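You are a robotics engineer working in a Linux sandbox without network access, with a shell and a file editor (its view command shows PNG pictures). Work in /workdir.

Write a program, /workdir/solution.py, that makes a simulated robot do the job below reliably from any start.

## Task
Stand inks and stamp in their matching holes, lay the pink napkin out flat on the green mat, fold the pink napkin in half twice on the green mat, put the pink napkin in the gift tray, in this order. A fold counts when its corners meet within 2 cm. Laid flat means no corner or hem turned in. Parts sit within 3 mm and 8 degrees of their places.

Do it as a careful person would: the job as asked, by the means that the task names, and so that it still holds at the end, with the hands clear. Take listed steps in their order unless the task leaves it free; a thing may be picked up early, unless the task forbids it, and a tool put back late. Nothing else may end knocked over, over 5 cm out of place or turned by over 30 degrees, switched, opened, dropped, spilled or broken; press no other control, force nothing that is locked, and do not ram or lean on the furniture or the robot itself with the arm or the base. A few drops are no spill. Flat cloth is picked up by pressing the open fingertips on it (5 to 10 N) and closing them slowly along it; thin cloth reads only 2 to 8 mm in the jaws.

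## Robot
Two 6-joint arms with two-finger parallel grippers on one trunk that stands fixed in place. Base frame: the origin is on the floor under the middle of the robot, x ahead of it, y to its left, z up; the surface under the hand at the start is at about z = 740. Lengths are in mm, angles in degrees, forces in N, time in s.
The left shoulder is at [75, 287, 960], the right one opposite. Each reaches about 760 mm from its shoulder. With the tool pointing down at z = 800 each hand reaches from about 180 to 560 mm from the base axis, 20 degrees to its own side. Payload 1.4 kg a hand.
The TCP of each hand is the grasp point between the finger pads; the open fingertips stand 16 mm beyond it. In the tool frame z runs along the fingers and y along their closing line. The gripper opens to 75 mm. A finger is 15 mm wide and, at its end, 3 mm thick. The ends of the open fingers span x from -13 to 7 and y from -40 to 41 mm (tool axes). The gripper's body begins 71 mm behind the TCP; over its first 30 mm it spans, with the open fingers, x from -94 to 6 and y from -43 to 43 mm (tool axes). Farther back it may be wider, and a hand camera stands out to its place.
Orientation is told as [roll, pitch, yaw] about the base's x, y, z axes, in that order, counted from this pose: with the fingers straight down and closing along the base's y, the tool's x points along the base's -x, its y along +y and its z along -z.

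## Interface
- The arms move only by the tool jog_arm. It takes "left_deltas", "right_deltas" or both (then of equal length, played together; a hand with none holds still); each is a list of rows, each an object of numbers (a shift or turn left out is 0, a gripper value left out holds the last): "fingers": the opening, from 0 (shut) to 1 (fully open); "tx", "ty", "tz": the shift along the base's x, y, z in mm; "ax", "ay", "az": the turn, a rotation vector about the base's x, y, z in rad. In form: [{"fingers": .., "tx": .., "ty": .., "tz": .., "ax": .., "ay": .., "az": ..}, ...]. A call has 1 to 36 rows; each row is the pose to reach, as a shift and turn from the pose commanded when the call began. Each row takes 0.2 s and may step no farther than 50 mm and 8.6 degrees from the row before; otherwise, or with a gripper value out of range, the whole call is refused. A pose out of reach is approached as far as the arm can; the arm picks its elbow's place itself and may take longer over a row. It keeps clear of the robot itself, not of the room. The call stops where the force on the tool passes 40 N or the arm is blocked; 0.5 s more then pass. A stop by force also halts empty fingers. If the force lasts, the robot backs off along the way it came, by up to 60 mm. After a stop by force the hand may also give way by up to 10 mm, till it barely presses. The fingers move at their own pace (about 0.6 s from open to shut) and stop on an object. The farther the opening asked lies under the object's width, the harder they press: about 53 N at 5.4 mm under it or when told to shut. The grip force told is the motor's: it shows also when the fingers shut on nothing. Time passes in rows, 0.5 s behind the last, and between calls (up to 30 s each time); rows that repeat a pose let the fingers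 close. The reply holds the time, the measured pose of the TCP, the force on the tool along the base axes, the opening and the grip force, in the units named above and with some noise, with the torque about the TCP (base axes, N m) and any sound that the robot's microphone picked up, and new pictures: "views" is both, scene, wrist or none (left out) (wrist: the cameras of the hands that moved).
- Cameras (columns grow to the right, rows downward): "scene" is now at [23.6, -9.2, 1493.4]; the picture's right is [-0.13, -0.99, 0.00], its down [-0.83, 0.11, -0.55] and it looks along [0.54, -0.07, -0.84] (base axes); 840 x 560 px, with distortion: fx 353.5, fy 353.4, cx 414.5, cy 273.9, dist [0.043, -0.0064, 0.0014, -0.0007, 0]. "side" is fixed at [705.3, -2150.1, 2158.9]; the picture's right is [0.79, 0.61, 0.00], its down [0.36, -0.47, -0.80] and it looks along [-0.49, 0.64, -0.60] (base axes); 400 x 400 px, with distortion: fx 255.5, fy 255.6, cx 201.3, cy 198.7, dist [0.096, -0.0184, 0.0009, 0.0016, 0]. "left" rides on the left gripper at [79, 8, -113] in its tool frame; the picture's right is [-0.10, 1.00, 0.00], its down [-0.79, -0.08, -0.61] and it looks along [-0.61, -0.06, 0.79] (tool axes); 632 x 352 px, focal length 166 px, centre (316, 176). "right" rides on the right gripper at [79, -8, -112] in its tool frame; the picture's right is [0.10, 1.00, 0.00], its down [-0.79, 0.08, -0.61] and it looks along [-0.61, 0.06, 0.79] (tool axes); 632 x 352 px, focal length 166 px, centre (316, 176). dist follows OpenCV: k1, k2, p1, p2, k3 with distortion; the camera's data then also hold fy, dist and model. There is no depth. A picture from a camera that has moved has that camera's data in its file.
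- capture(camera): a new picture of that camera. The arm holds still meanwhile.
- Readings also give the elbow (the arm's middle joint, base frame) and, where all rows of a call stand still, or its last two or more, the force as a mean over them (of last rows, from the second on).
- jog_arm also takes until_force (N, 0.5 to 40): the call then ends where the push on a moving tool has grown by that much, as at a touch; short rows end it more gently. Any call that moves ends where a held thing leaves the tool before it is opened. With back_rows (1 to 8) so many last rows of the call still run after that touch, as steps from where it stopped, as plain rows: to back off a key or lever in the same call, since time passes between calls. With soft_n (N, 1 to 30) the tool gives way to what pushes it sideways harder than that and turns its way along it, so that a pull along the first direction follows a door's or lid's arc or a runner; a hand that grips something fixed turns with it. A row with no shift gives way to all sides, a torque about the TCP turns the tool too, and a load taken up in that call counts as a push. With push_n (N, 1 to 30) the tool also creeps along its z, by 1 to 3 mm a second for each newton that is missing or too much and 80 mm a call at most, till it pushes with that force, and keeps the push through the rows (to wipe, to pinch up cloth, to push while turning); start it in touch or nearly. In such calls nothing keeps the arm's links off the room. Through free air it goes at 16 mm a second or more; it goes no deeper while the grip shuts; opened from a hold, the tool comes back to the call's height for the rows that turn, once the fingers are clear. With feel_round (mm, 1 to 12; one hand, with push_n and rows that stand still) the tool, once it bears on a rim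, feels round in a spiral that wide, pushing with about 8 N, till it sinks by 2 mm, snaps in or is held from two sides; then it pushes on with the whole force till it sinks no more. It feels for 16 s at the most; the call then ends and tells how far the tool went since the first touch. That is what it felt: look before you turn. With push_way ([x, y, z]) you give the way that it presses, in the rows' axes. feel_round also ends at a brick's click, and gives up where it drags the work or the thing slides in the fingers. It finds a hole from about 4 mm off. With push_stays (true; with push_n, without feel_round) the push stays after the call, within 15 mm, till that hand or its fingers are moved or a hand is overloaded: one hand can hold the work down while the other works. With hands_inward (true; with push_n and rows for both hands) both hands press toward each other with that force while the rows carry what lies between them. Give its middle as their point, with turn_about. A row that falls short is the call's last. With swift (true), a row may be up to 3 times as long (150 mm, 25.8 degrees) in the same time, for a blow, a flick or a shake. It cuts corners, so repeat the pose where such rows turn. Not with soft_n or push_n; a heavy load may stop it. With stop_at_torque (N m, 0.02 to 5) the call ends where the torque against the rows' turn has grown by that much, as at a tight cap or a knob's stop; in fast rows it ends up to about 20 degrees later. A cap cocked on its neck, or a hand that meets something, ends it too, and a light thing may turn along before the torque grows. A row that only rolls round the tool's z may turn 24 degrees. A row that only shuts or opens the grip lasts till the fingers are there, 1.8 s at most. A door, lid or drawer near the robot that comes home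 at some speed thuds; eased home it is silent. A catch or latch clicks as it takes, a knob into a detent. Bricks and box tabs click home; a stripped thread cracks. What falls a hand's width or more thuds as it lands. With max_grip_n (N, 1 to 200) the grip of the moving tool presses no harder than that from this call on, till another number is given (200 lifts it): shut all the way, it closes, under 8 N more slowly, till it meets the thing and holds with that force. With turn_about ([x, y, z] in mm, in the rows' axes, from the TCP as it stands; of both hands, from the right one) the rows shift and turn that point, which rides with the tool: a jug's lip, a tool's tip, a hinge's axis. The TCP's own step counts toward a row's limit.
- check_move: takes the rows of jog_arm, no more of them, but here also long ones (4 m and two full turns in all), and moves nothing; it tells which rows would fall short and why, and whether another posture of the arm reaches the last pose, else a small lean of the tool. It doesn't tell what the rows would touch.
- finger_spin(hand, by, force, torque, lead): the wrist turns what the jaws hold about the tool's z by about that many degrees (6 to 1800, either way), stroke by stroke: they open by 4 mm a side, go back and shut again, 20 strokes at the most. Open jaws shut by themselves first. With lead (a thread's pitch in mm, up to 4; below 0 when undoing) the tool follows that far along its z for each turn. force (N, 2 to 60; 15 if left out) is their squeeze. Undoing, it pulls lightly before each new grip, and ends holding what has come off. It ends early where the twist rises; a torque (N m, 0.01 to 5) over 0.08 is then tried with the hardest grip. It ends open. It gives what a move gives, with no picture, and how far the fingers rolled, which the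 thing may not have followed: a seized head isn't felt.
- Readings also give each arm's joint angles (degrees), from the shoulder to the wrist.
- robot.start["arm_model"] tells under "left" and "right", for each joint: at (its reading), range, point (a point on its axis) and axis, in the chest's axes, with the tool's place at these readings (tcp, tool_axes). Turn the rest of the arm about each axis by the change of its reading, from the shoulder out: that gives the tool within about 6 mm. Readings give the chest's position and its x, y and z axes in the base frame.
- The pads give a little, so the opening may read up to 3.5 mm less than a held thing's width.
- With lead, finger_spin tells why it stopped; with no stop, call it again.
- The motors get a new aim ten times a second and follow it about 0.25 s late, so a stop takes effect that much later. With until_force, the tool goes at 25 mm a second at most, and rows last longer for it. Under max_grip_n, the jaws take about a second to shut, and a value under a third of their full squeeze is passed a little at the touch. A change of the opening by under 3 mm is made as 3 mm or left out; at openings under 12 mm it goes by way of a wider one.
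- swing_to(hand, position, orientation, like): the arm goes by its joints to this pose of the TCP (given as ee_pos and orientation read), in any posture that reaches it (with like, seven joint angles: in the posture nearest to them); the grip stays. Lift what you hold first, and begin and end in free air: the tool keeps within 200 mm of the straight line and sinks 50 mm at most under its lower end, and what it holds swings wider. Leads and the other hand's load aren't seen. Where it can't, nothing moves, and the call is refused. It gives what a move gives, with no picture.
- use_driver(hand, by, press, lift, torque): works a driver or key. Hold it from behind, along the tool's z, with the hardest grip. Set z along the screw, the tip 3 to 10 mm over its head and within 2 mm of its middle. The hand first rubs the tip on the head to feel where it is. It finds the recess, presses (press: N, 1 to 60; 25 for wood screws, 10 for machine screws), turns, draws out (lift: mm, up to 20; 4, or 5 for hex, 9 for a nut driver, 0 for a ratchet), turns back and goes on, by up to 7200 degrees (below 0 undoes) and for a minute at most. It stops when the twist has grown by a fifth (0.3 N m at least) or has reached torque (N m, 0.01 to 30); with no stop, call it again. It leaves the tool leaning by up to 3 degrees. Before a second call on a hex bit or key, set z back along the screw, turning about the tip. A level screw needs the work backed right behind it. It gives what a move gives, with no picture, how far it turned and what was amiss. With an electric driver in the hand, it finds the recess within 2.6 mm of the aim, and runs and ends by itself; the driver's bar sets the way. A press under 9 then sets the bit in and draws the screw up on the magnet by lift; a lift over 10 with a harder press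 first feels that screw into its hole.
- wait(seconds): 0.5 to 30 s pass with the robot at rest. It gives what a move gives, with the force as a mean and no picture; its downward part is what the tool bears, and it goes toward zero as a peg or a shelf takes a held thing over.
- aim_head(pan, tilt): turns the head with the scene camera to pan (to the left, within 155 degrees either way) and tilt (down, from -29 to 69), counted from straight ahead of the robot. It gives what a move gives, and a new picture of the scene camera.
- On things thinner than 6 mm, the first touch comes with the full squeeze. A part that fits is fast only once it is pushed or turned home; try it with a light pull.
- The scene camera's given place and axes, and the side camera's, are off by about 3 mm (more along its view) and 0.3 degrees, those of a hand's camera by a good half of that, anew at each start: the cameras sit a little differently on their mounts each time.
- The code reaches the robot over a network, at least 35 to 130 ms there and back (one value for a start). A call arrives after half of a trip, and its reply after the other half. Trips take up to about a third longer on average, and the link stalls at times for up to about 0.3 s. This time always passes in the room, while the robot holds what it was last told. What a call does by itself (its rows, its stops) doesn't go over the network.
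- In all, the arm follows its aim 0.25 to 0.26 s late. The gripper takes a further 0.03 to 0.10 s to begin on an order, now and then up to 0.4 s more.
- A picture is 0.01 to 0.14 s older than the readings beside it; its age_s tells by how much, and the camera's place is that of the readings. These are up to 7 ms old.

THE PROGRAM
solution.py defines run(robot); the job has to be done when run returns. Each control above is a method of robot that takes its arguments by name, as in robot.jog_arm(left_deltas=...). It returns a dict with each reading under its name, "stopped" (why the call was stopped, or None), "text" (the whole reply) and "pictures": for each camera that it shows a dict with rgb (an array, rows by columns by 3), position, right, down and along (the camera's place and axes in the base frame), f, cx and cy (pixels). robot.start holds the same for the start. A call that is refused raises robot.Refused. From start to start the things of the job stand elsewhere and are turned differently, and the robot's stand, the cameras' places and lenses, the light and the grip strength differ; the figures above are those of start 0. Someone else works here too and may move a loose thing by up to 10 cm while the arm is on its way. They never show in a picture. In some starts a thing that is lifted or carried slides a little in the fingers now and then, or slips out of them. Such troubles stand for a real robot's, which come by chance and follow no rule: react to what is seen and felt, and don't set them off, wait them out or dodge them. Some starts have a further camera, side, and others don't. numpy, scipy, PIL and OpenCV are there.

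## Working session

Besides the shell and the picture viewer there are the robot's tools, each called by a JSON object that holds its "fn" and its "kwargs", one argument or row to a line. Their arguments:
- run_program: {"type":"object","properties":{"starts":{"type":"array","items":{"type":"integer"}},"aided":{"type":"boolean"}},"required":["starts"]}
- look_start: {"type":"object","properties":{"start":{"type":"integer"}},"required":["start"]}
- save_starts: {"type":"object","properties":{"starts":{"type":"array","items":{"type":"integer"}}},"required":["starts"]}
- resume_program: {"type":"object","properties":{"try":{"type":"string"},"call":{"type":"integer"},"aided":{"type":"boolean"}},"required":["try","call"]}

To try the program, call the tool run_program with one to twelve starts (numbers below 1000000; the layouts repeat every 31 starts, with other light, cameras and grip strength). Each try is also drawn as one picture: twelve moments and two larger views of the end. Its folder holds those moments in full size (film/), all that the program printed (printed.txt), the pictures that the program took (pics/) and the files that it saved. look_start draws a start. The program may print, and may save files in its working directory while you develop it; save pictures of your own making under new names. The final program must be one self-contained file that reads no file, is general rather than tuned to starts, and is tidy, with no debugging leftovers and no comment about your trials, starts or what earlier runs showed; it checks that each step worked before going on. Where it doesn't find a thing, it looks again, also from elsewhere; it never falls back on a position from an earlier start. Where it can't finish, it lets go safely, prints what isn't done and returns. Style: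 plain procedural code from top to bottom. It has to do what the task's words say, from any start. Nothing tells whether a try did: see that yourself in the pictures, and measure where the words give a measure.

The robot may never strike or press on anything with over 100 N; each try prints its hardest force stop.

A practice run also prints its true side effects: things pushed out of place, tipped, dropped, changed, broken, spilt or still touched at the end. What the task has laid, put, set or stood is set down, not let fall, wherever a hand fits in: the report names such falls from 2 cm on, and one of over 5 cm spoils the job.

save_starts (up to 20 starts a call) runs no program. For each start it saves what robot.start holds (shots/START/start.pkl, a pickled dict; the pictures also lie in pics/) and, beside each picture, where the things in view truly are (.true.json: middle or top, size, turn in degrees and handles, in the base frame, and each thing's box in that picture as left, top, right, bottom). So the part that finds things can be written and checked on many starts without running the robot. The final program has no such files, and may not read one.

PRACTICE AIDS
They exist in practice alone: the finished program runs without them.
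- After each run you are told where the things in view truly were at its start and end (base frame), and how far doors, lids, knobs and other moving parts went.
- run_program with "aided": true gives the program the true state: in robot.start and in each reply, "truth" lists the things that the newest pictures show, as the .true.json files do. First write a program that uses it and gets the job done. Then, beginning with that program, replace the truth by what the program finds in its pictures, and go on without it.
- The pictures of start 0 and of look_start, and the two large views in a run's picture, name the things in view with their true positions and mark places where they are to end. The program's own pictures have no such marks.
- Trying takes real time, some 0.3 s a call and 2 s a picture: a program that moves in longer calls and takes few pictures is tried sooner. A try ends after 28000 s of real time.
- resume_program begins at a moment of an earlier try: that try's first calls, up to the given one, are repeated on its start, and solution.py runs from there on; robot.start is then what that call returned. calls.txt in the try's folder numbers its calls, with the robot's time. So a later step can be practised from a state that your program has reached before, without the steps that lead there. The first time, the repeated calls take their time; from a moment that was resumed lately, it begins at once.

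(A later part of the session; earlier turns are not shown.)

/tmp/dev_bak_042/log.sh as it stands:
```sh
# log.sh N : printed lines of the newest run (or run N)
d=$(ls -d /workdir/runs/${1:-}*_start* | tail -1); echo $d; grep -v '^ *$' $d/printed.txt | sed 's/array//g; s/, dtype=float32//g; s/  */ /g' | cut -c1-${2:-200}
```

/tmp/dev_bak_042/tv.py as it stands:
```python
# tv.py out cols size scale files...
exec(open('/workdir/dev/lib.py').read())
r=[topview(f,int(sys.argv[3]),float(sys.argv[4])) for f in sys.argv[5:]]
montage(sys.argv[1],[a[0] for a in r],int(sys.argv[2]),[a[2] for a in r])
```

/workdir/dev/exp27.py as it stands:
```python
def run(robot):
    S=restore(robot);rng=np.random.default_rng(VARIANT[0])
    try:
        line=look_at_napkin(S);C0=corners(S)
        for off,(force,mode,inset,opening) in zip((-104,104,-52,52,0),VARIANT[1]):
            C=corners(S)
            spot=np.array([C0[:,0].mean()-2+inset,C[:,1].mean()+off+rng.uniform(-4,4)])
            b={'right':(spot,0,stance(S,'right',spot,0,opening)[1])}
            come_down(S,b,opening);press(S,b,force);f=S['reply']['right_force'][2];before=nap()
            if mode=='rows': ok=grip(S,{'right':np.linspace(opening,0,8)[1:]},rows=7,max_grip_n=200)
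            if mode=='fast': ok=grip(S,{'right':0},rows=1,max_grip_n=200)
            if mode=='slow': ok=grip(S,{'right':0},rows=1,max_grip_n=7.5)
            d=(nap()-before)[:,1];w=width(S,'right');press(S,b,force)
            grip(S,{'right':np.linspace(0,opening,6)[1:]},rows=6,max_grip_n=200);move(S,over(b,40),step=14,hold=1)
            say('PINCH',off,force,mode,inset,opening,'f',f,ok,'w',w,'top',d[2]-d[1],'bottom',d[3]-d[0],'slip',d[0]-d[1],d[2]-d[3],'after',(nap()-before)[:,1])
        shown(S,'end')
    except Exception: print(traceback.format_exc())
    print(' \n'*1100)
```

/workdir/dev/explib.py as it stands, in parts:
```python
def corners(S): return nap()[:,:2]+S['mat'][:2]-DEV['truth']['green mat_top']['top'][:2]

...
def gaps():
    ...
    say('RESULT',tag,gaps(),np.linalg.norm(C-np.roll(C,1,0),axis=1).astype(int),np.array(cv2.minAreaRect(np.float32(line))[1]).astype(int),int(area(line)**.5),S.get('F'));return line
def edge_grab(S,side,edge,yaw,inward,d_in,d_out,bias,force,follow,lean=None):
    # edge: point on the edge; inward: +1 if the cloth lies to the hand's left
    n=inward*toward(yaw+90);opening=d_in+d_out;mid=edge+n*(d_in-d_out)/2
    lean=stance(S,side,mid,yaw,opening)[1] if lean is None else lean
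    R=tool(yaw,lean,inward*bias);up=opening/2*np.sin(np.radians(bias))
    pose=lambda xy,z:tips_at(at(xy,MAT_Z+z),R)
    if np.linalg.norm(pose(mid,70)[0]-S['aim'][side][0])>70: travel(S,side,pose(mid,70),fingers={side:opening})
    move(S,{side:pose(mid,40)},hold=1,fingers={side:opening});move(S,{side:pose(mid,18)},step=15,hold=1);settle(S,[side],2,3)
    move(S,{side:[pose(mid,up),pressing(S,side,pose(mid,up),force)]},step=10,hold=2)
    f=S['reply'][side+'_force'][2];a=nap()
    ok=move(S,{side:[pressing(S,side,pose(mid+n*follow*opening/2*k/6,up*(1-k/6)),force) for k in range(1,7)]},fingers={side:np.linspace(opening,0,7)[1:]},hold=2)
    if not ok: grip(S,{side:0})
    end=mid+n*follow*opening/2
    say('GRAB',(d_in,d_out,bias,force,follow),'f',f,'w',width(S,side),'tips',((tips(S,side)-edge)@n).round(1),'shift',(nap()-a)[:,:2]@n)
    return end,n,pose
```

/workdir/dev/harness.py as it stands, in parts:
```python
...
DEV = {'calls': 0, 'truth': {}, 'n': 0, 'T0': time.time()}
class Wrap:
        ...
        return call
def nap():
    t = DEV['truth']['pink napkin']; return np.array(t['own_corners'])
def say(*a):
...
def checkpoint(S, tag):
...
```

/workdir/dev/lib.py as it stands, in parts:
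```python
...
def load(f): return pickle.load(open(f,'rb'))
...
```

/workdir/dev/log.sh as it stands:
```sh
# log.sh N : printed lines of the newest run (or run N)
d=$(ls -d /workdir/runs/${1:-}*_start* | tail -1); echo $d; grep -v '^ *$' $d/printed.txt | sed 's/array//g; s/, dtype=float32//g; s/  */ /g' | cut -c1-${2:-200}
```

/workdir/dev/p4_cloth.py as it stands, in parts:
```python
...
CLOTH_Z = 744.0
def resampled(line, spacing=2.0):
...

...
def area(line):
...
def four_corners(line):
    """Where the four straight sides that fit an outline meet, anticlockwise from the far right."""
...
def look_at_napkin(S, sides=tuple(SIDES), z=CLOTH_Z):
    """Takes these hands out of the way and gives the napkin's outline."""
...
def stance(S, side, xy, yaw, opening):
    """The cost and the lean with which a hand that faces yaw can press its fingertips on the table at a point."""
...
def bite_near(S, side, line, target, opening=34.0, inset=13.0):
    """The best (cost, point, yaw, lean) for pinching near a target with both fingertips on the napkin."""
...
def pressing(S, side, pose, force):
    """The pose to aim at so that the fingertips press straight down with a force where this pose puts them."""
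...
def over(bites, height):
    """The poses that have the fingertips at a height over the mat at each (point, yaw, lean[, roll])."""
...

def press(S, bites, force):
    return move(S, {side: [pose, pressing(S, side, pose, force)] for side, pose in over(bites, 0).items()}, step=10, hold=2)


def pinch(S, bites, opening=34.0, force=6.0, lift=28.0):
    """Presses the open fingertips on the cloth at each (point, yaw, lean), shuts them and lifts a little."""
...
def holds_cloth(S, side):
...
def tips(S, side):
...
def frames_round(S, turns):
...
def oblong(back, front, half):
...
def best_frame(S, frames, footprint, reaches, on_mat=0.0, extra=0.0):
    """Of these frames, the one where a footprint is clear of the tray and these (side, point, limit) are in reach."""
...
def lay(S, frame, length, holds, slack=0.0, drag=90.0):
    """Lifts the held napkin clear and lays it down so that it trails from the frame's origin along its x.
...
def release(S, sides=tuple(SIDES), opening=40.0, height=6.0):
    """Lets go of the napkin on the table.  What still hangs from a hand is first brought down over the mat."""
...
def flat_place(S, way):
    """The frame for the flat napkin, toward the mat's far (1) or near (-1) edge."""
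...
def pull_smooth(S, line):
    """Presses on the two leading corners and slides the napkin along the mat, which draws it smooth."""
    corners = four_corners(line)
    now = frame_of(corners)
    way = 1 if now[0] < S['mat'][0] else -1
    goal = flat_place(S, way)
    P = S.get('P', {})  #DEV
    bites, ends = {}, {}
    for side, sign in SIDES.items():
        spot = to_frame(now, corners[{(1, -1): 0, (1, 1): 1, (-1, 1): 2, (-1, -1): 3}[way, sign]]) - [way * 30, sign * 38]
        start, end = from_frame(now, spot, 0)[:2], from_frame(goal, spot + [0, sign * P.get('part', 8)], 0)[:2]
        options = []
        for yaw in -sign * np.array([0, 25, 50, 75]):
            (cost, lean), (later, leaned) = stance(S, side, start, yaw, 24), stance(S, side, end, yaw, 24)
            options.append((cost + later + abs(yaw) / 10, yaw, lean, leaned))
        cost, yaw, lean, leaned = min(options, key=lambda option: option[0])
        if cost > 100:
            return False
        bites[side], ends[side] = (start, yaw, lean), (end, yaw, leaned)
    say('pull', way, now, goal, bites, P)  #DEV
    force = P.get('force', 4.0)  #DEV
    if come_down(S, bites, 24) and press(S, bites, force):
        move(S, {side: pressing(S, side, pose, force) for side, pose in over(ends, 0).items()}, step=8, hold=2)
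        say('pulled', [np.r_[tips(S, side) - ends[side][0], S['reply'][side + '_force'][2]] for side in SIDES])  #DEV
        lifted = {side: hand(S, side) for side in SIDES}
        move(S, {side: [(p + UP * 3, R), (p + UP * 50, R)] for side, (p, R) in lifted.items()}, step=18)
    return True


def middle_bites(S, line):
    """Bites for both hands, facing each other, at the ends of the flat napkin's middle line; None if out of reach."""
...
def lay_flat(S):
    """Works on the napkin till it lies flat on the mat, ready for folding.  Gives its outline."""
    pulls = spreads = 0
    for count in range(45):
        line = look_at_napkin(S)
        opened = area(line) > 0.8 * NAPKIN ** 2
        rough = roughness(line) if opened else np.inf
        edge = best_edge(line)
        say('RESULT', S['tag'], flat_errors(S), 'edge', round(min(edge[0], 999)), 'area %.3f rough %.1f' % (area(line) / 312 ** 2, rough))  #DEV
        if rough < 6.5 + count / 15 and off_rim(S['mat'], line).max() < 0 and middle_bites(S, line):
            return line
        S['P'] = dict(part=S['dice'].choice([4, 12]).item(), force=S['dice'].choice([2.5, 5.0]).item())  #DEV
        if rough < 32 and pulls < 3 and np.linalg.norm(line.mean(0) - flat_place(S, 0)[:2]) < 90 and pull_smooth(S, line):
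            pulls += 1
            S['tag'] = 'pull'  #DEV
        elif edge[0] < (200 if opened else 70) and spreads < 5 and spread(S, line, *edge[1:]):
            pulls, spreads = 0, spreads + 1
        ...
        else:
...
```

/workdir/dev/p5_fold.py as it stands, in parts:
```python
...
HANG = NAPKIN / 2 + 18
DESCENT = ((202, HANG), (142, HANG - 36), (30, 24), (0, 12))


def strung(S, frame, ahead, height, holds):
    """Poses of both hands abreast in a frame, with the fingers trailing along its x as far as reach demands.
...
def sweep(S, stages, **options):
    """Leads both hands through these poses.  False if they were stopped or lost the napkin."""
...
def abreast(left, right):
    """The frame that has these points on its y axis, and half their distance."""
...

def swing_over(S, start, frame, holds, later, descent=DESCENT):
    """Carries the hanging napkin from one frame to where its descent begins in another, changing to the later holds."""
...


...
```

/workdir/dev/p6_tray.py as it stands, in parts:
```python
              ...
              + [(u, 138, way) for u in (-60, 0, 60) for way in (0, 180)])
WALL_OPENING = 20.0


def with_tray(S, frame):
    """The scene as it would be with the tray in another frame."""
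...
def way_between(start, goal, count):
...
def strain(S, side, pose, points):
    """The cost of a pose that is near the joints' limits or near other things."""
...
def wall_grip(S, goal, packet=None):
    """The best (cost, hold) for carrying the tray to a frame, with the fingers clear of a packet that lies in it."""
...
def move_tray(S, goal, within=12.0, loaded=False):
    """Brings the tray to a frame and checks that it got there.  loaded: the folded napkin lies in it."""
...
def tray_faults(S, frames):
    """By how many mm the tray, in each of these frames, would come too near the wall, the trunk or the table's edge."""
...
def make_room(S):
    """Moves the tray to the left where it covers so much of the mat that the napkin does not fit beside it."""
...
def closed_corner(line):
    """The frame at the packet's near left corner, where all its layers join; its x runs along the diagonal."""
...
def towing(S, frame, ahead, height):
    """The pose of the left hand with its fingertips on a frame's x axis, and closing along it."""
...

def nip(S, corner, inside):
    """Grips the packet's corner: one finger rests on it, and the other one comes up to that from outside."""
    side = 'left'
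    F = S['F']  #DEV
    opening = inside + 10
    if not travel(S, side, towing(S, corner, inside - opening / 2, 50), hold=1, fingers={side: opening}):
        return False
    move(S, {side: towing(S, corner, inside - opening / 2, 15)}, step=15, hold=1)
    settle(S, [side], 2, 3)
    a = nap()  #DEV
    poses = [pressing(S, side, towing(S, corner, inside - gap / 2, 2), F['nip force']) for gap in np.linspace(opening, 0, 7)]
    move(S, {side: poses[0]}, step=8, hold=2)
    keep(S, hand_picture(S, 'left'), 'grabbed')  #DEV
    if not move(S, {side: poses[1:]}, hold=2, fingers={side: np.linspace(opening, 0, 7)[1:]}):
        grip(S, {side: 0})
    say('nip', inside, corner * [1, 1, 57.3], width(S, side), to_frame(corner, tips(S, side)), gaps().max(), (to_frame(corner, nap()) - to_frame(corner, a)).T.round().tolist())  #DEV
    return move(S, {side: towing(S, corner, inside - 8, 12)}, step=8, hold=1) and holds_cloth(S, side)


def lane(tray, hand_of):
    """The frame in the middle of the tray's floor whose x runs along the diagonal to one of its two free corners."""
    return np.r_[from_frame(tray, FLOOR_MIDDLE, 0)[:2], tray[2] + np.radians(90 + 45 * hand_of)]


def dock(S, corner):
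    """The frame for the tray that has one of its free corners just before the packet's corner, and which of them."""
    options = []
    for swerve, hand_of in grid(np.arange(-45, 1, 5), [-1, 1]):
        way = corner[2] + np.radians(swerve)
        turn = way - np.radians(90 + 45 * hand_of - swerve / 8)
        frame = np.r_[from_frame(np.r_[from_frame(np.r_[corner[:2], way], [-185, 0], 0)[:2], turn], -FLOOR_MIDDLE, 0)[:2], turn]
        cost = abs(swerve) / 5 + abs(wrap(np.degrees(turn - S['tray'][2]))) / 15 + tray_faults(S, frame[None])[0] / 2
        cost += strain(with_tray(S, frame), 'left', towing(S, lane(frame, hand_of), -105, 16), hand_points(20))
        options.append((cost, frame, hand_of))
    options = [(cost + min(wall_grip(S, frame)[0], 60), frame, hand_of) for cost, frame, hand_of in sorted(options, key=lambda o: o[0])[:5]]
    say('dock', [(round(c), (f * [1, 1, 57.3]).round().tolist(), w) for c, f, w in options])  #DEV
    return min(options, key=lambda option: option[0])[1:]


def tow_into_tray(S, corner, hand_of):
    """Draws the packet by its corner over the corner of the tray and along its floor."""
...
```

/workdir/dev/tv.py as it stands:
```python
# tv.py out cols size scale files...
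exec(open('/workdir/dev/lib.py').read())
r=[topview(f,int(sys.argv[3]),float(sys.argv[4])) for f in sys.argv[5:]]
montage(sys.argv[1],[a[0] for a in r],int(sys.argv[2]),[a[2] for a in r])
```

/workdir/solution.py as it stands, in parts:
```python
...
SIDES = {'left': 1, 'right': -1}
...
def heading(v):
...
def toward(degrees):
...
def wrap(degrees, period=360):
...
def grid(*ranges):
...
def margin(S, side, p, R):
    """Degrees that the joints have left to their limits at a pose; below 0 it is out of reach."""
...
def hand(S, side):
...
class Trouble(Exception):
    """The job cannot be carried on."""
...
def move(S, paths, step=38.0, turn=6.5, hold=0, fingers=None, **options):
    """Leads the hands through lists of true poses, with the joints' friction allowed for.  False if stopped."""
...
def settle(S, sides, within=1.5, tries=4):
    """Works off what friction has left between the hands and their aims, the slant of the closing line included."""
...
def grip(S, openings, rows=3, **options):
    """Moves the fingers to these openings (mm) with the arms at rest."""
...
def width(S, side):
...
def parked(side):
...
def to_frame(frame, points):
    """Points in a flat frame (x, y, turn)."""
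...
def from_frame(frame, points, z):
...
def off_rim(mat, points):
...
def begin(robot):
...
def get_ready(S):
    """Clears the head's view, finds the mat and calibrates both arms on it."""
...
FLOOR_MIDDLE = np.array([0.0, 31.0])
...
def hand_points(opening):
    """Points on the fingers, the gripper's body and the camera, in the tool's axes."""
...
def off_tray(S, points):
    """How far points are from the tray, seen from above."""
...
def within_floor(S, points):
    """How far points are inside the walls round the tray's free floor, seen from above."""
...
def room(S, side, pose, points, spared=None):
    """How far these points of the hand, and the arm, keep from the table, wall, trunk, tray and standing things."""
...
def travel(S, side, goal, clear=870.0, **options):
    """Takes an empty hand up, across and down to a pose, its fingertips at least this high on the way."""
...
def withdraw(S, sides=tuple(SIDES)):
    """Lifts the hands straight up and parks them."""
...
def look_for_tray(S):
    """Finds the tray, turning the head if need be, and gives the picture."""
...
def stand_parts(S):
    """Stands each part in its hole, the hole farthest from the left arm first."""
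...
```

```bash
cd /workdir; d=$(ls -d runs/*_start* | tail -1); sh dev/log.sh "" 220| grep -v ' open '; python3 dev/tv.py /tmp/a.png 5 260 1.6 $d/p*head_after.pkl
```

```text
/workdir/runs/052_start2
[381 603s r2] flat [[153.0, -157.0, -163.0, 152.0], [156.0, 156.0, -149.0, -157.0]] 136.34875761946677
[391 628s r38] pinch [('left', ([430.4, 4.3, -90.3, 3. ])), ('right', ([ 429.1, -268.4, 89.7, 3. ]))] [([-1.5, -0.9, 11.4]), ([-5.2, -1.7, 11.7])] [([-1.8, 0.1]), ([ 0.3, -1.6])] [2.2, 1.8]
[392 630s r46] up [[-3.0, -4.0, -18.0, 3.0], [160.0, 159.0, -148.0, -147.0]] [36. 35. 26. 29.]
[395 642s r84] LAID 1 6 40 [[137.0, 136.0, 132.0, 128.0], [153.0, 154.0, -155.0, -157.0]] [1 7] [53, 13] [2.2, 1.8]
[399 651s r120] LAID 0 6 0 [[140.0, 135.0, 131.0, 134.0], [153.0, 154.0, -160.0, -158.0]] [5 7] [34, 35] [2.2, 1.8]
[403 660s r146] LAID 1 6 0 [[138.0, 135.0, 129.0, 133.0], [156.0, 154.0, -158.0, -156.0]] [3 6] [34, 35] [2.2, 1.8]
[407 670s r174] LAID 2 6 40 [[139.0, 140.0, 136.0, 133.0], [152.0, 151.0, -158.0, -157.0]] [1 6] [53, 13] [2.2, 1.8]
[411 679s r197] LAID 3 6 40 [[136.0, 137.0, 137.0, 134.0], [155.0, 154.0, -155.0, -156.0]] [1 6] [53, 13] [2.2, 1.8]
[415 688s r223] LAID 1 2 40 [[133.0, 135.0, 136.0, 132.0], [157.0, 155.0, -154.0, -155.0]] [2 7] [53, 13] [2.2, 1.8]
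[419 697s r251] LAID 1 10 40 [[138.0, 140.0, 135.0, 131.0], [153.0, 152.0, -157.0, -158.0]] [2 7] [53, 12] [2.2, 1.8]
[423 706s r279] LAID 1 6 40 [[135.0, 137.0, 133.0, 129.0], [152.0, 151.0, -158.0, -159.0]] [2 7] [53, 13] [2.2, 1.8]
[429 715s r298] RESULT after [ 2 6 309 311 310 310] [156 313 153 318] [319 161] 221 {'taut': 4, 'opening': 36, 'drag': 35, 'inset': 4, 'turn': 0}
[429 715s r298] [[134.0, 136.0, 133.0, 130.0], [152.0, 151.0, -158.0, -159.0]] [[135.0, 136.0, -18.0, -21.0], [-160.0, 154.0, 157.0, -161.0]]
[429 715s r298] checkpoint once
```

```bash
cd /workdir; sed -n 150,370p dev/p3_parts.py; cat dev/build.py
```

```text
    note_parts(S, pic)
    cells = from_frame(S['mat'], grid(np.arange(-220, 380, 30), np.arange(-560, 300, 30)), TABLE_Z + 15)
    pink = sample(cv2.blur(likeness(pic, 'pink'), (7, 7)), project(pic, cells)) > 0.6
    S['heap'] = [(x, y, 22, 795) for x, y, _ in cells[pink]]


def search(S):
    """Looks over the table with the hands' cameras till a part that is not in its hole shows."""
    for side, ahead, aside in (('right', -60, -330), ('right', 60, -300), ('right', 0, -80), ('left', 0, 120), ('left', 0, 330)):
        spot = at(np.maximum(S['mat'][:2] + [ahead, aside], [350, -520]), 900)
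        found = reaching(S, side, spot, None, 0)
        if found and travel(S, side, tips_at(spot, tool(*found)), hold=2):
            note_parts(S, hand_picture(S, side))
        withdraw(S)
        if len(S['feet']) > len(S['placed']):
            return


def sight_part(S, side, colour, foot, reach):
    """Where the hand's camera sees the part standing, near a place, or None."""
    pic = hand_picture(S, side)
    keep(S, pic, colour)  #DEV
    found = standing_parts(pic, colour, foot - reach, foot + reach, foot[2])
    say('sight', colour, [(round(float(a), 2), b - foot) for a, b in found[:2]])  #DEV
    if not found or found[0][0] < 0.25:
        return None
    return fit_part(pic, PARTS[colour], found[0][1], UP, np.eye(6)[:2])[0]


def take_part(S, side, colour, yaw, lean, hold):
    """Grips a standing part.  Gives its foot and axis in the tool's axes, or None if it is not in the hand."""
    foot, R, (height, size) = S['feet'][colour], tool(yaw, lean), hold
    if not travel(S, side, tips_at(foot + UP * 85, R), hold=1, fingers={side: size + 20}):
        return None
    seen = sight_part(S, side, colour, foot, 40)
    if seen is None or np.linalg.norm(seen - foot) > 20:
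        S['not found at'][colour].append(foot)
        return None
    move(S, {side: tips_at(seen + UP * 66, R)}, step=20, hold=1)
    settle(S, [side], 3, 2)
    if not move(S, {side: tips_at(seen + UP * height, R)}, step=15, hold=1):
        return None
    settle(S, [side], 2, 3)
    seen = sight_part(S, side, colour, seen, 20)
    if seen is None:
        return None
    move(S, {side: tips_at(seen + UP * height, R)}, hold=1)
    settle(S, [side], 1.5, 3)
    grip(S, {side: [size + 10, size + 3, 0, 0, 0]}, rows=5)
    say('gripped', width(S, side), miss(S, side))  #DEV
    if not size - 7 < width(S, side) < size + 7:
        grip(S, {side: size + 20})
        return None
    pic = hand_picture(S, side)
    keep(S, pic, 'held')  #DEV
    exact = place_by_mat(pic, S['mat'], False) if off_rim(S['mat'], seen) < 0 else None
    p, R = hand(S, side)
    if exact:
        back = camera_axes(pic) @ camera_axes(exact).T
        p, R = exact['position'] + back.T @ (p - pic['position']), back.T @ R
    seen = at(p + TIP * R[:, 2], MAT_Z if exact else foot[2])
    seen = fit_part(exact or pic, PARTS[colour], seen, UP, np.eye(6)[:2])[0]
    say('held', exact is not None, 'err', truth_error(S, colour, seen), R.T @ (seen - p - TIP * R[:, 2]))  #DEV
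    return {'foot': R.T @ (seen - p), 'axis': R.T @ UP, 'width': width(S, side), 'lean': lean, 'from': (seen, yaw)}


def holding(held, foot, yaw):
    """The hand's pose that has the held part upright with its foot at a point."""
    R = tool(yaw, held['lean'])
    R = rot(np.cross(R @ held['axis'], UP)) @ R
    return foot - R @ held['foot'], R


def still_held(S, side, held):
    return width(S, side) > held['width'] - 8


def carry_part(S, side, colour, held, foot, yaw):
    """Carries the held part to a point, as low as the things on the way allow.  False if it did not get there."""
    start, goal = S['aim'][side], holding(held, foot, yaw)
    ring = np.c_[circle((0, 0), PARTS[colour]['radius'], 8), np.zeros(8)]
    points = np.vstack([hand_points(held['width']), held['foot'] + ring @ start[1]])
    low = (start[0] + start[1] @ held['foot'])[2]
    for z in (758, 785, 820):
        way = [(start[0] + UP * (max(z, foot[2], low) - low), start[1])]
        way += round_the_base(side, way[0], (goal[0] + UP * max(z - foot[2], 0), goal[1]))
        poses = [between(a, b, share) for a, b in zip(way, way[1:]) for share in np.linspace(0.1, 1, 10)]
        if all(room(S, side, pose, points, colour) > 12 for pose in poses[:-1]):
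            break
    say('carry at', z)  #DEV
    return (move(S, {side: way[0]}, step=18) and move(S, {side: way[1:] + [goal]}, step=28, hold=1)
            and still_held(S, side, held))


def let_go(S, side, opening):
    """Opens the fingers a little and lifts them off what they held."""
    grip(S, {side: opening}, rows=4)
    p, R = hand(S, side)
    S['aim'][side] = p, R
    move(S, {side: (p + UP * 50, R)}, step=14)


def set_down(S, side, colour, held, foot, yaw):
    """Stands the held part at a point or, if the way there is barred, where it was taken from."""
    for foot, yaw in ((foot, yaw), held['from'], held['from']):
        if not still_held(S, side, held) or carry_part(S, side, colour, held, foot + UP * 12, yaw):
            break
    if still_held(S, side, held):
        p, R = S['aim'][side]
        move(S, {side: (p - UP * ((p + R @ held['foot'] - foot)[2] + 5), R)}, step=6, hold=2)
        say('set down', miss(S, side))  #DEV
    let_go(S, side, held['width'] + 22)


def hand_over(S, colour, lean, hold):
    """Stands the part on a free spot of the mat where the left hand can take it with this lean."""
    spots = from_frame(S['mat'], grid(np.arange(-150, 100, 25), np.arange(-175, 176, 25)), MAT_Z)
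    others = [foot[:2] for foot in S['feet'].values()] + [post[:2] for post in S['heap']]
    free = np.minimum(off_tray(S, spots), np.linalg.norm(spots[:, None, :2] - others, axis=2).min(1))
    far = np.max([np.linalg.norm(spots[:, :2] - arm_base(side), axis=1) for side in SIDES], 0)
    options = []
    for spot in spots[np.argsort(np.maximum(far, 420) + 4 * np.maximum(90 - free, 0) + np.maximum(310 - spots[:, 0], 0))[:6]]:
        options.append((best_grasp(S, 'left', colour, spot, [lean], [hold], True)[0] + 0.5 * len(options), spot))
    spot = min(options, key=lambda option: option[0])[1]
    options = [(*best_grasp(S, side, colour, S['feet'][colour], np.arange(-18, 62, 6), PARTS[colour]['grips'], True), side)
               for side in SIDES]
    cost, yaw, lean, hold, side = min(options, key=lambda option: option[0])
    say('hand over', side, colour, spot, cost, yaw, lean, hold)  #DEV
    held = cost < np.inf and take_part(S, side, colour, yaw, lean, hold)
    if held:
        yaw = best_grasp(S, side, colour, spot, [lean], [hold], False)[1]
        set_down(S, side, colour, held, spot, heading(spot[:2] - arm_base(side)) if yaw is None else yaw)
    return bool(held)


def sight_hole(S, colour):
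    """The hole's mouth as the left hand's camera sees it, or None."""
    pic = hand_picture(S, 'left')
    keep(S, pic, 'hole')  #DEV
    seen = place_by_tray(pic, S['tray'], S['placed'])
    if seen is None:
        return None
    mouth = from_frame(S['tray'], HOLES[colour], STRIP_Z)
    return pic['position'] + camera_axes(pic) @ camera_axes(seen).T @ (mouth - seen['position'])


def insert_part(S, colour, held, yaw):
    """Dips the tilted part's near edge into the hole, draws it against the wall, rights it and pushes it home."""
    radius = PARTS[colour]['radius']
    ahead, left = at(toward(yaw), 0), at(toward(yaw + 90), 0)

    def tilted(mouth, off, z, tilt):
        p, R = holding(held, mouth, yaw)
        edge, turn = mouth - radius * ahead, rot(-np.radians(tilt) * left)
        return edge + turn @ (p - edge) + off * ahead + z * UP, turn @ R

    def foot():
        p, R = hand(S, 'left')
        return p + R @ held['foot']

    for _ in range(3):
        mouth = sight_hole(S, colour)
        if mouth is None:
            return False
        move(S, {'left': tilted(mouth, 5, 8, 12)}, step=10, turn=4, hold=1)
        settle(S, ['left'], 2, 2)
        mouth = sight_hole(S, colour)
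        if mouth is None:
            return False
        move(S, {'left': tilted(mouth, 5, 4, 12)}, hold=1)
        settle(S, ['left'], 1.5, 3)
        fr = np.r_[mouth[:2], np.radians(yaw)]  #DEV
        say('above', to_frame(fr, foot()), (foot() - mouth)[2].round(1), 'true', truth_hole(colour))  #DEV
        for row in ((3, -3, 12), (-4, -9, 12), (-4, -14, 8), (-3, -19, 4), (-2, -23, 1), (-1, -27, 0)):
            move(S, {'left': tilted(mouth, *row)}, step=4, turn=0.8, hold=1)
            say(row, to_frame(fr, foot()), (foot() - mouth)[2].round(1), S['reply']['left_force'])  #DEV
        if foot()[2] < mouth[2] - 13:
            let_go(S, 'left', held['width'] + 10)
            return True
        move(S, {'left': holding(held, mouth + UP * 15, yaw)}, step=8, hold=1)
    return False


def stand_part(S, colour):
    """Takes a part one step on: over to the left hand, or into its hole.  False after a setback."""
    hole, foot = hole_place(S, colour), S['feet'][colour]
    cost, yaw, lean, hold = best_grasp(S, 'left', colour, hole, np.arange(-6, 58, 4), PARTS[colour]['grips'], False)
    say('==', colour, hole, cost, yaw, lean, hold, foot)  #DEV
    if cost == np.inf:
        return False
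    cost, pick_yaw = best_grasp(S, 'left', colour, foot, [lean], [hold], True)[:2]
    if cost > 30 + 4 * S['setbacks'][colour] or off_rim(S['mat'], foot) > -20:
        return hand_over(S, colour, lean, hold)
    held = take_part(S, 'left', colour, pick_yaw, lean, hold)
    if held is None:
        return False
    if carry_part(S, 'left', colour, held, at(hole, STRIP_Z + 20), yaw) and insert_part(S, colour, held, yaw):
        S['placed'].append(colour)
        return True
    set_down(S, 'left', colour, held, *held['from'])
    return False


def stand_parts(S):
    """Stands each part in its hole, the hole farthest from the left arm first."""
    S.update({'placed': [], 'setbacks': dict.fromkeys(PARTS, 0), 'not found at': {colour: [] for colour in PARTS}})
    for _ in range(45):
        survey(S)
        if len(S['placed']) == len(PARTS):
            S['heap'] = []
            return
        if len(S['feet']) == len(S['placed']):
            search(S)
        todo = [colour for colour in S['feet'] if colour not in S['placed'] and S['setbacks'][colour] < 8]
        if not todo:
            break
        colour = max(todo, key=lambda name: np.linalg.norm(hole_place(S, name)[:2] - arm_base('left')) - 200 * (S['setbacks'][name] // 3))
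        if not stand_part(S, colour):
            S['setbacks'][colour] += 1
            say('SETBACK', colour)  #DEV
    raise Trouble('not in their holes: ' + ', '.join(colour for colour in PARTS if colour not in S['placed']))
import sys,base64,zlib,pickle,glob
# build.py exp.py [checkpoint.pkl]
s=''.join(open(f).read() for f in sorted(glob.glob('/workdir/dev/p[0-9]_*.py')))
if sys.argv[1]=='final':
    s+=open('/workdir/dev/main.py').read()
    s=''.join(l for l in s.splitlines(True) if '#DEV' not in l)
else:
    s+=open('/workdir/dev/harness.py').read()+open('/workdir/dev/explib.py').read()
    if len(sys.argv)>2:
        b=open(sys.argv[2],'rb').read()
        s+='RESUME = %r\n'%base64.b64encode(zlib.compress(b)).decode()
        print('resume at call',pickle.loads(b)[1])
    s+=open('/workdir/dev/'+sys.argv[1]).read()
compile(s,'solution.py','exec')
open('/workdir/solution.py','w').write(s)
```

```bash
cd /workdir; python3 - <<'E'
s=open('dev/p5_fold.py').read()
s=s.replace('''DESCENT = ((202, HANG), (142, HANG - 36), (30, 24), (0, 12))
''','''# The way of the fingertips in laying the hanging napkin down, as (distance still to go, height).
DESCENT = ((240, 168), (135, 122), (45, 26), (0, 14))
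''')
s=s[:s.index('def swing_over')]+'''def swing_over(S, start, frame, holds, later):
    """Lifts the napkin in one frame and carries it to where its descent begins in another, changing to the later holds."""
    ahead, height = DESCENT[0]
    goal = np.r_[from_frame(frame, [ahead, 0], 0)[:2], frame[2]]
    stages = []
    for share in np.linspace(0, 1, 7):
        now = {side: np.add(holds[side], np.subtract(later[side], holds[side]) * [share, share, share, 0]) for side in SIDES}
        stages.append(strung(S, start + (goal - start) * share, 0, height, now))
    return (sweep(S, [strung(S, start, 0, HANG, holds)], step=24)
            and sweep(S, stages + [strung(S, frame, ahead, height, later)], step=26, turn=5, hold=3))


def lay_doubled(S, frame, holds):
    """Lays the hanging napkin down so that it trails from the frame's origin along its x."""
    settle(S, SIDES, 4, 1)
    say('hanging', to_frame(frame, corners(S)).T.round().tolist(), nap()[:, 2] - 742, [width(S, side) for side in SIDES])  #DEV
    path = [np.add(a, np.subtract(b, a) * share) for a, b in zip(DESCENT, DESCENT[1:]) for share in (0, 0.5, 1)]
    S['last'] = frame  #DEV
    return sweep(S, [strung(S, frame, ahead, height, holds) for ahead, height in path], step=28, hold=2)


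def fold_once(S, line):
    """Lifts the flat napkin along its middle line and lays it down doubled, the fold toward the robot."""
    bites = middle_bites(S, line)
    start, half = abreast(bites['left'][0], bites['right'][0])
    holds = {side: (sign * (half + 6), -90 * sign, bites[side][2], 0) for side, sign in SIDES.items()}
    later = {side: hold[:3] + (40,) for side, hold in holds.items()}
    frames = frames_round(S, [0])
    frame = best_frame(S, frames, oblong(-10, 170, 150), [], 4.0, np.hypot(frames[:, 0] - 335, frames[:, 1] + 30) / 5)
    say('fold once', frame, half, to_frame(start, corners(S)).T.round().tolist(), nap()[:, 2] - 742)  #DEV
    return pinch(S, bites) and swing_over(S, start, frame, holds, later) and lay_doubled(S, frame, later)


def fold_again(S, line):
    """Lifts the doubled napkin along its short middle line, turns it and lays it down in four layers.

    The right hand pinches the open side and rolls aside for the left hand.  Only a firm press takes both layers.
    """
    corners = four_corners(line)
    far, near = (corners[0] + corners[1]) / 2, (corners[2] + corners[3]) / 2
    yaw = heading(far - near)
    spots = {'right': far - 18 * toward(yaw) + 3 * toward(yaw + 90), 'left': near + 16 * toward(yaw) + 3 * toward(yaw + 90)}
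    start, half = abreast(spots['left'], spots['right'])
    start[2] = np.radians(yaw + 90)
    holds = {}
    for side, force, roll in (('right', 24, 52), ('left', 8, 0)):
        lean = stance(S, side, spots[side], yaw, 34)[1]
        a = nap()  #DEV
        if lean is None or not pinch(S, {side: (spots[side], yaw, lean)}, 34, force, 16):
            return False
        holds[side] = SIDES[side] * half, -90, lean, roll
        move(S, strung(S, start, 0, 16, {side: holds[side]}), hold=1)
        settle(S, [side], 2, 2)
        say('shift', side, (to_frame(start, nap()) - to_frame(start, a)).T.round().tolist())  #DEV
    later = {'left': (half + 3, -90, 34, 44), 'right': (-half - 3, -90, -17, 44)}
    frames = frames_round(S, [10])
    frame = best_frame(S, frames, oblong(-10, 150, 75), [], 4.0, np.hypot(frames[:, 0] - 395, frames[:, 1] + 110) / 5)
    say('fold again', frame, half)  #DEV
    return swing_over(S, start, frame, holds, later) and lay_doubled(S, frame, later)


def misfit(line, length, breadth):
    """By how many mm an outline differs from an oblong of this size."""
    sides = sorted(cv2.minAreaRect(np.float32(line))[1])
    return max(abs(sides[0] - breadth), abs(sides[1] - length), abs(area(line) - length * breadth) / length)


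def fold_twice(S):
    """Lays the napkin flat and folds it twice, beginning anew if a fold turns out badly.  Gives the packet's outline."""
    for _ in range(8):
        line = lay_flat(S)
        checkpoint(S, 'flat%d' % DEV['calls'])  #DEV
        fold_once(S, line)
        for count in range(4):
            release(S, opening=26, height=14)
            S['tag'] = 'fold%d' % (count + 1)  #DEV
            line = look_at_napkin(S, z=CLOTH_Z + 2)
            judged(S, line)  #DEV
            if count and misfit(line, 158, 156) < 16:
                return line
            if count == 3 or misfit(line, 316, 158) > 14:
                break
            fold_again(S, line)
    raise Trouble('the folds do not come out neatly')
'''
open('dev/p5_fold.py','w').write(s)

s=open('dev/p6_tray.py').read()
s=s[:s.index('def nip')]+'''def nip(S, corner, inside):
    """Grips the packet's corner: one finger rests on it, and the other one comes up to that from outside."""
    openings = np.linspace(inside + 10, 0, 7)
    above = [towing(S, corner, inside - openings[0] / 2, height) for height in (50, 15)]
    if not (travel(S, 'left', above[0], hold=1, fingers={'left': openings[0]}) and move(S, {'left': above[1]}, step=15, hold=1)):
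        return False
    settle(S, ['left'], 2, 3)
    a = nap()  #DEV
    poses = [pressing(S, 'left', towing(S, corner, inside - opening / 2, 2), 2.5) for opening in openings]
    move(S, {'left': poses[0]}, step=8, hold=2)
    if not move(S, {'left': poses[1:]}, hold=2, fingers={'left': openings[1:]}):
        grip(S, {'left': 0})
    say('nip', inside, corner * [1, 1, 57.3], width(S, 'left'), to_frame(corner, tips(S, 'left')), gaps().max(), (to_frame(corner, nap()) - to_frame(corner, a)).T.round().tolist())  #DEV
    return move(S, {'left': towing(S, corner, inside - 8, 12)}, step=8, hold=1) and holds_cloth(S, 'left')


def lane(tray, slant):
    """The frame in the middle of the tray's floor whose x runs to one (slant 1) or the other (-1) of its free corners."""
    return np.r_[from_frame(tray, FLOOR_MIDDLE, 0)[:2], tray[2] + np.radians(90 + 45 * slant)]


def dock(S, corner):
    """The frame for the tray that has a free corner just before the packet's corner, and the slant of the lane from there."""
    options = []
    for swerve, slant in grid(np.arange(-45, 1, 5), [-1, 1]):
        way = corner[2] + np.radians(swerve)
        turn = way - np.radians(90 + 45 * slant - swerve / 4)
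        frame = np.r_[from_frame(np.r_[from_frame(np.r_[corner[:2], way], [-190, 0], 0)[:2], turn], -FLOOR_MIDDLE, 0)[:2], turn]
        cost = abs(swerve) / 5 + abs(wrap(np.degrees(turn - S['tray'][2]))) / 15 + tray_faults(S, frame[None])[0] / 2
        cost += strain(with_tray(S, frame), 'left', towing(S, lane(frame, slant), *TOW[-1]), hand_points(20))
        options.append((cost, frame, slant, swerve))
    say('dock', [(round(c), (f * [1, 1, 57.3]).round().tolist(), int(w), int(v)) for c, f, w, v in sorted(options, key=lambda o: o[0])[:3]])  #DEV
    options = sorted(options, key=lambda option: option[0])[:5]
    return min(options, key=lambda option: option[0] + min(wall_grip(S, option[1])[0], 60))[1:3]


def put_in_tray(S, line):
    """Brings the tray up to the packet, and tows that by its closed corner over the wall.  True if it lies neatly inside."""
    for inside in (19, 23, 27, 27):
        look_for_tray(S)
        frame, slant = dock(S, closed_corner(line))
        if not move_tray(S, frame, 14):
            raise Trouble('the tray cannot be brought up to the napkin')
        line = look_at_napkin(S, z=CLOTH_Z + 4)
        checkpoint(S, 'staged%d' % DEV['calls'])  #DEV
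        S['last'] = lane(S['tray'], slant)  #DEV
        if misfit(line, 158, 156) > 22:
            return False
        if nip(S, closed_corner(line), inside):
            move(S, {'left': [towing(S, lane(S['tray'], slant), *stage) for stage in TOW]}, step=10, turn=4, hold=2)
        release(S, ['left'], 20, 12)
        S['tag'] = 'tray'  #DEV
        line = look_at_napkin(S, z=CLOTH_Z + 4)
        judged(S, line)  #DEV
        if off_tray(S, line).min() < 1:
            return lies_in_tray(S, line)
    return False


def lies_in_tray(S, line):
    say('in tray', within_floor(S, line).min().round(), misfit(line, 160, 156))  #DEV
    return within_floor(S, line).min() > -12 and misfit(line, 160, 156) < 30


def take_out(S):
    """Lifts a napkin that has come to lie badly off the tray, and lays it on the mat."""
    for _ in range(4):
        look_for_tray(S)
        line = look_at_napkin(S)
        if off_tray(S, line).min() > 0:
            return
        cost, *bite = bite_near(S, 'left', line, line.mean(0) + S['dice'].normal(0, 15, 2))
        frame = best_frame(S, frames_round(S, np.arange(0, 360, 30)), oblong(0, 300, 80), [('left', (0, 0), 500), ('left', (330, 0), 520)])
        if cost < np.inf and pinch(S, {'left': bite}):
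            lay(S, frame, 330, {'left': (0, None, 0)})
        release(S)
'''
s=s.replace('''WALL_OPENING = 20.0
''','''WALL_OPENING = 20.0
# The way of the fingertips in towing the packet in, as (distance from the middle of the tray's floor, height).
TOW = ((180, 50), (100, 52), (20, 36), (-50, 20), (-106, 16))
''')
open('dev/p6_tray.py','w').write(s)

open('dev/p7_main.py','w').write('''

# ---------------------------------------------------------------- the job

def pack_napkin(S, undone):
    """Folds the napkin and puts it in the tray, and carries the tray back to where it stood."""
    for _ in range(3):
        make_room(S)
        line = fold_twice(S)
        checkpoint(S, 'twice%d' % DEV['calls'])  #DEV
        undone[:] = STEPS[3:]
        if put_in_tray(S, line):
            checkpoint(S, 'in')  #DEV
            break
        undone[:] = STEPS[1:]
        take_out(S)
    else:
        raise Trouble('the napkin does not come to lie neatly in the tray')
    undone[:] = STEPS[4:]
    if not move_tray(S, S['tray home'], 16, loaded=True):
        raise Trouble('the tray cannot be carried back')
    S['tag'] = 'home'  #DEV
    line = look_at_napkin(S, z=CLOTH_Z + 4)
    judged(S, line)  #DEV
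    undone[:] = [] if lies_in_tray(S, line) else STEPS[3:4]


STEPS = ['standing the inks and the stamp in their holes', 'laying the napkin flat', 'folding it twice',
         'putting it in the tray', 'leaving the tray in its place']


def run(robot):
    robot = Wrap(robot)  #DEV
    S = begin(robot)
    undone = list(STEPS)
    try:
        get_ready(S)
        checkpoint(S, 'ready')  #DEV
        stand_parts(S)
        checkpoint(S, 'parts')  #DEV
        undone.pop(0)
        pack_napkin(S, undone)
    except (Trouble, robot.Refused) as trouble:
        print('Trouble:', trouble)
        release(S, [side for side in SIDES if 'mat' in S and holds_cloth(S, side)])
    except Exception: print(traceback.format_exc())  #DEV
    withdraw(S)
    print('Not done: ' + '; '.join(undone) if undone else 'Done.')
    print(' \\n' * 1100)  #DEV
''')

s=open('dev/build.py').read()
s=s.replace("    s+=open('/workdir/dev/main.py').read()\n","")
s=s.replace("    s+=open('/workdir/dev/'+sys.argv[1]).read()","    if sys.argv[1]!='dev': s+=open('/workdir/dev/'+sys.argv[1]).read()")
open('dev/build.py','w').write(s)
s=open('dev/explib.py').read()
s=s[:s.index('def edge_grab')]+'''def judged(S,line):
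    C=four_corners(line);fr=S.get('last',np.zeros(3))
    say('JUDGE',S['tag'],gaps(),'rect',np.array(sorted(cv2.minAreaRect(np.float32(line))[1])).astype(int),'area',int(area(line)**.5),'sides',np.linalg.norm(C-np.roll(C,1,0),axis=1).astype(int),to_frame(fr,corners(S)).T.round().astype(int).tolist(),(nap()[:,2]-742).astype(int))
'''
open('dev/explib.py','w').write(s)
s=open('dev/harness.py').read()
s=s.replace('''def nap():
    t = DEV['truth']['pink napkin']; return np.array(t['own_corners'])''','''def nap():
    t = DEV['truth'].get('pink napkin'); return np.array(t['own_corners']) if t else np.zeros((4, 3))''')
s=s.replace("-DEV['truth']['green mat_top']['top'][:2]","-DEV['truth'].get('green mat_top',{'top':S['mat']})['top'][:2]")
open('dev/harness.py','w').write(s)

s=open('dev/p4_cloth.py').read()
s=s.replace('''    for _ in range(3):
        press(S, bites, force)
''','''    for _ in range(3):
        while not press(S, bites, force) and force > 12:
            force *= 0.85
''')
s=s.replace('''    P = S.get('P', {})  #DEV
''','').replace("sign * P.get('part', 8)","sign * 8").replace('''    force = P.get('force', 4.0)  #DEV
''','').replace("bites, P)  #DEV","bites)  #DEV").replace("press(S, bites, force):\n        move(S, {side: pressing(S, side, pose, force) for side, pose in over(ends","press(S, bites, 4):\n        move(S, {side: pressing(S, side, pose, 4) for side, pose in over(ends")
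s=s.replace('''        S['P'] = dict(part=S['dice'].choice([4, 12]).item(), force=S['dice'].choice([2.5, 5.0]).item())  #DEV
''','').replace("say('RESULT', S['tag'], flat","say('RESULT', S.get('tag'), flat")
open('dev/p4_cloth.py','w').write(s)
E
cat > dev/plan.py <<'E'
# planning check on ideal outlines for extreme mats
import sys,pickle,numpy as np,os
src=open('/workdir/solution.py').read();G={};exec(compile(src,'solution.py','exec'),G);globals().update({k:v for k,v in G.items() if not k.startswith('__')})
os.chdir('/tmp/x');S0=pickle.load(open('/workdir/runs/045_start2/ck_twice.pkl','rb'))[0]
LOG=[]
def fmove(S,paths,**k):
    for side,p in paths.items():
        for pose in (p if isinstance(p,list) else [p]):
            LOG.append((side,margin(S,side,*pose),room(S,side,pose,hand_points(20)),pose[0].round()));S['aim'][side]=pose
    return True
G.update(move=fmove,settle=lambda *a,**k:None,grip=lambda *a,**k:True,hand=lambda S,s:S['aim'][s],width=lambda S,s:2.0,say=lambda *a:None,pressing=lambda S,s,p,f:p,miss=lambda S,s:np.zeros(3),keep=lambda *a:None)
def rep(tag,*a):
    print('  ',tag,*a,[(s,int(min(l[1] for l in LOG if l[0]==s)),int(min(l[2] for l in LOG if l[0]==s))) for s in SIDES if any(l[0]==s for l in LOG)]);LOG.clear()
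def box(fr,a,b,h): return resampled(from_frame(fr,oblong(a,b,h),0)[:,:2])
for mx,my,t in [(375,-100,(10,230,-149)),(375,100,(60,290,20)),(525,-100,(-40,300,90)),(525,100,(0,280,-90)),(450,0,(0,300,170)),(450,100,(0,300,0))]:
    S=dict(S0,mat=np.array([mx,my,0.]),model={s:np.zeros(15) for s in SIDES},aim={s:parked(s) for s in SIDES},reply={'left_force':[0,0,0],'right_force':[0,0,0]})
    S=with_tray(S,np.array([mx+t[0],my+t[1],np.radians(t[2])]));print(mx,my,t)
    fp=flat_place(S,-1);fold_once(S,box(fp,-158,158,158));rep('once',fp[:2],S['last'])
    S['aim']={s:parked(s) for s in SIDES};fold_again(S,box(S['last'],-20,137,158));rep('again',S['last']*[1,1,57.3])
    line=box(S['last']+[0,0,-0.03],-28,130,79);print('   off mat',off_rim(S['mat'],line).max().round());S['aim']={s:parked(s) for s in SIDES}
    c=closed_corner(line);fr,sl=dock(S,c);print('   dock',fr*[1,1,57.3],sl,'swerve',wrap(np.degrees(lane(fr,sl)[2]-c[2])).round(),'faults',tray_faults(S,fr[None]).round(),'grip',[round(min(wall_grip(S,f)[0],999)) for f in way_between(S['tray'],fr,4)[1:]])
    S=with_tray(S,fr);nip(S,c,19);rep('nip');fmove(S,{'left':[towing(S,lane(fr,sl),*st) for st in TOW]});rep('tow')
E
python3 dev/build.py dev && python3 dev/plan.py
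```

```text
375 -100 (10, 230, -149)Traceback (most recent call last):
  File "/workdir/dev/plan.py", line 18, in <module>
    fp=flat_place(S,-1);fold_once(S,box(fp,-158,158,158));rep('once',fp[:2],S['last'])
                        ~~~~~~~~~^^^^^^^^^^^^^^^^^^^^^^^^
  File "solution.py", line 1680, in fold_once
    say('fold once', frame, half, to_frame(start, corners(S)).T.round().tolist(), nap()[:, 2] - 742)  #DEV
                                                  ~~~~~~~^^^
  File "solution.py", line 2040, in corners
    def corners(S): return nap()[:,:2]+S['mat'][:2]-DEV['truth']['green mat_top']['top'][:2]
                                                    ~~~~~~~~~~~~^^^^^^^^^^^^^^^^^
KeyError: 'green mat_top'
```

```bash
cd /workdir; sed -i "s/def corners(S): return nap()\[:,:2\]+S\['mat'\]\[:2\]-DEV\['truth'\]\['green mat_top'\]\['top'\]\[:2\]/def corners(S): return nap()[:,:2]+S['mat'][:2]-DEV['truth'].get('green mat_top',{'top':S['mat']})['top'][:2]/" dev/explib.py dev/harness.py; python3 dev/build.py dev && python3 dev/plan.py
```

```text
375 -100 (10, 230, -149)
   once [ 351. -218.] [ 330. -205.    0.] [('left', 0, 9), ('right', -202, 28)]
   again [ 375. -145.   10.] [('left', -8, -14), ('right', 14, 24)]
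   off mat -50.0
   dock [ 331.6  137.9 -228. ] 1.0 swerve -56.0 faults [38.] grip [1, 1, 1]
   nip [('left', 9, 25)]
   tow [('left', 31, 4)]
375 100 (60, 290, 20)
   once [351.  46.] [345.  55.   0.] [('left', 9, 16), ('right', 7, 52)]
   again [375.  -5.  10.] [('left', 15, 18), ('right', -8, 24)]
   off mat -23.0
   dock [ 331.6  277.9 -228. ] 1.0 swerve -56.0 faults [38.] grip [1, 1, 1]
   nip [('left', 21, 25)]
   tow [('left', 37, 4)]
525 -100 (-40, 300, 90)
   once [501. -86.] [370. -80.   0.] [('left', -8, 19), ('right', 8, 52)]
   again [ 395. -110.   10.] [('left', -13, 5), ('right', -8, 24)]
   off mat -21.0
   dock [ 351.6  172.9 -228. ] 1.0 swerve -56.0 faults [93.] grip [1, 1, 1]
   nip [('left', 14, 25)]
   tow [('left', 34, 4)]
525 100 (0, 280, -90)
   once [501.  74.] [370.  65.   0.] [('left', 8, 45), ('right', -8, 52)]
   again [395.  -5.  10.] [('left', 6, 18), ('right', -8, 24)]
   off mat -21.0
   dock [ 307.8  280.2 -138. ] -1.0 swerve -56.0 faults [134.] grip [1, 1, 1]
   nip [('left', 21, 22)]
   tow [('left', 42, 6)]
450 0 (0, 300, 170)
   once [426. -30.] [335. -30.   0.] [('left', 7, 36), ('right', 7, 52)]
   again [ 395. -105.   10.] [('left', 7, 18), ('right', -1, 24)]
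   off mat -23.0
   dock [ 351.6  177.9 -228. ] 1.0 swerve -56.0 faults [18.] grip [1, 1, 1]
   nip [('left', 14, 25)]
   tow [('left', 35, 4)]
450 100 (0, 300, 0)
   once [426.  74.] [335.  65.   0.] [('left', 7, 38), ('right', 6, 52)]
   again [395.  -5.  10.] [('left', 13, 18), ('right', -8, 24)]
   off mat -23.0
   dock [ 351.6  277.9 -228. ] 1.0 swerve -56.0 faults [18.] grip [1, 1, 1]
   nip [('left', 21, 25)]
   tow [('left', 42, 4)]
```

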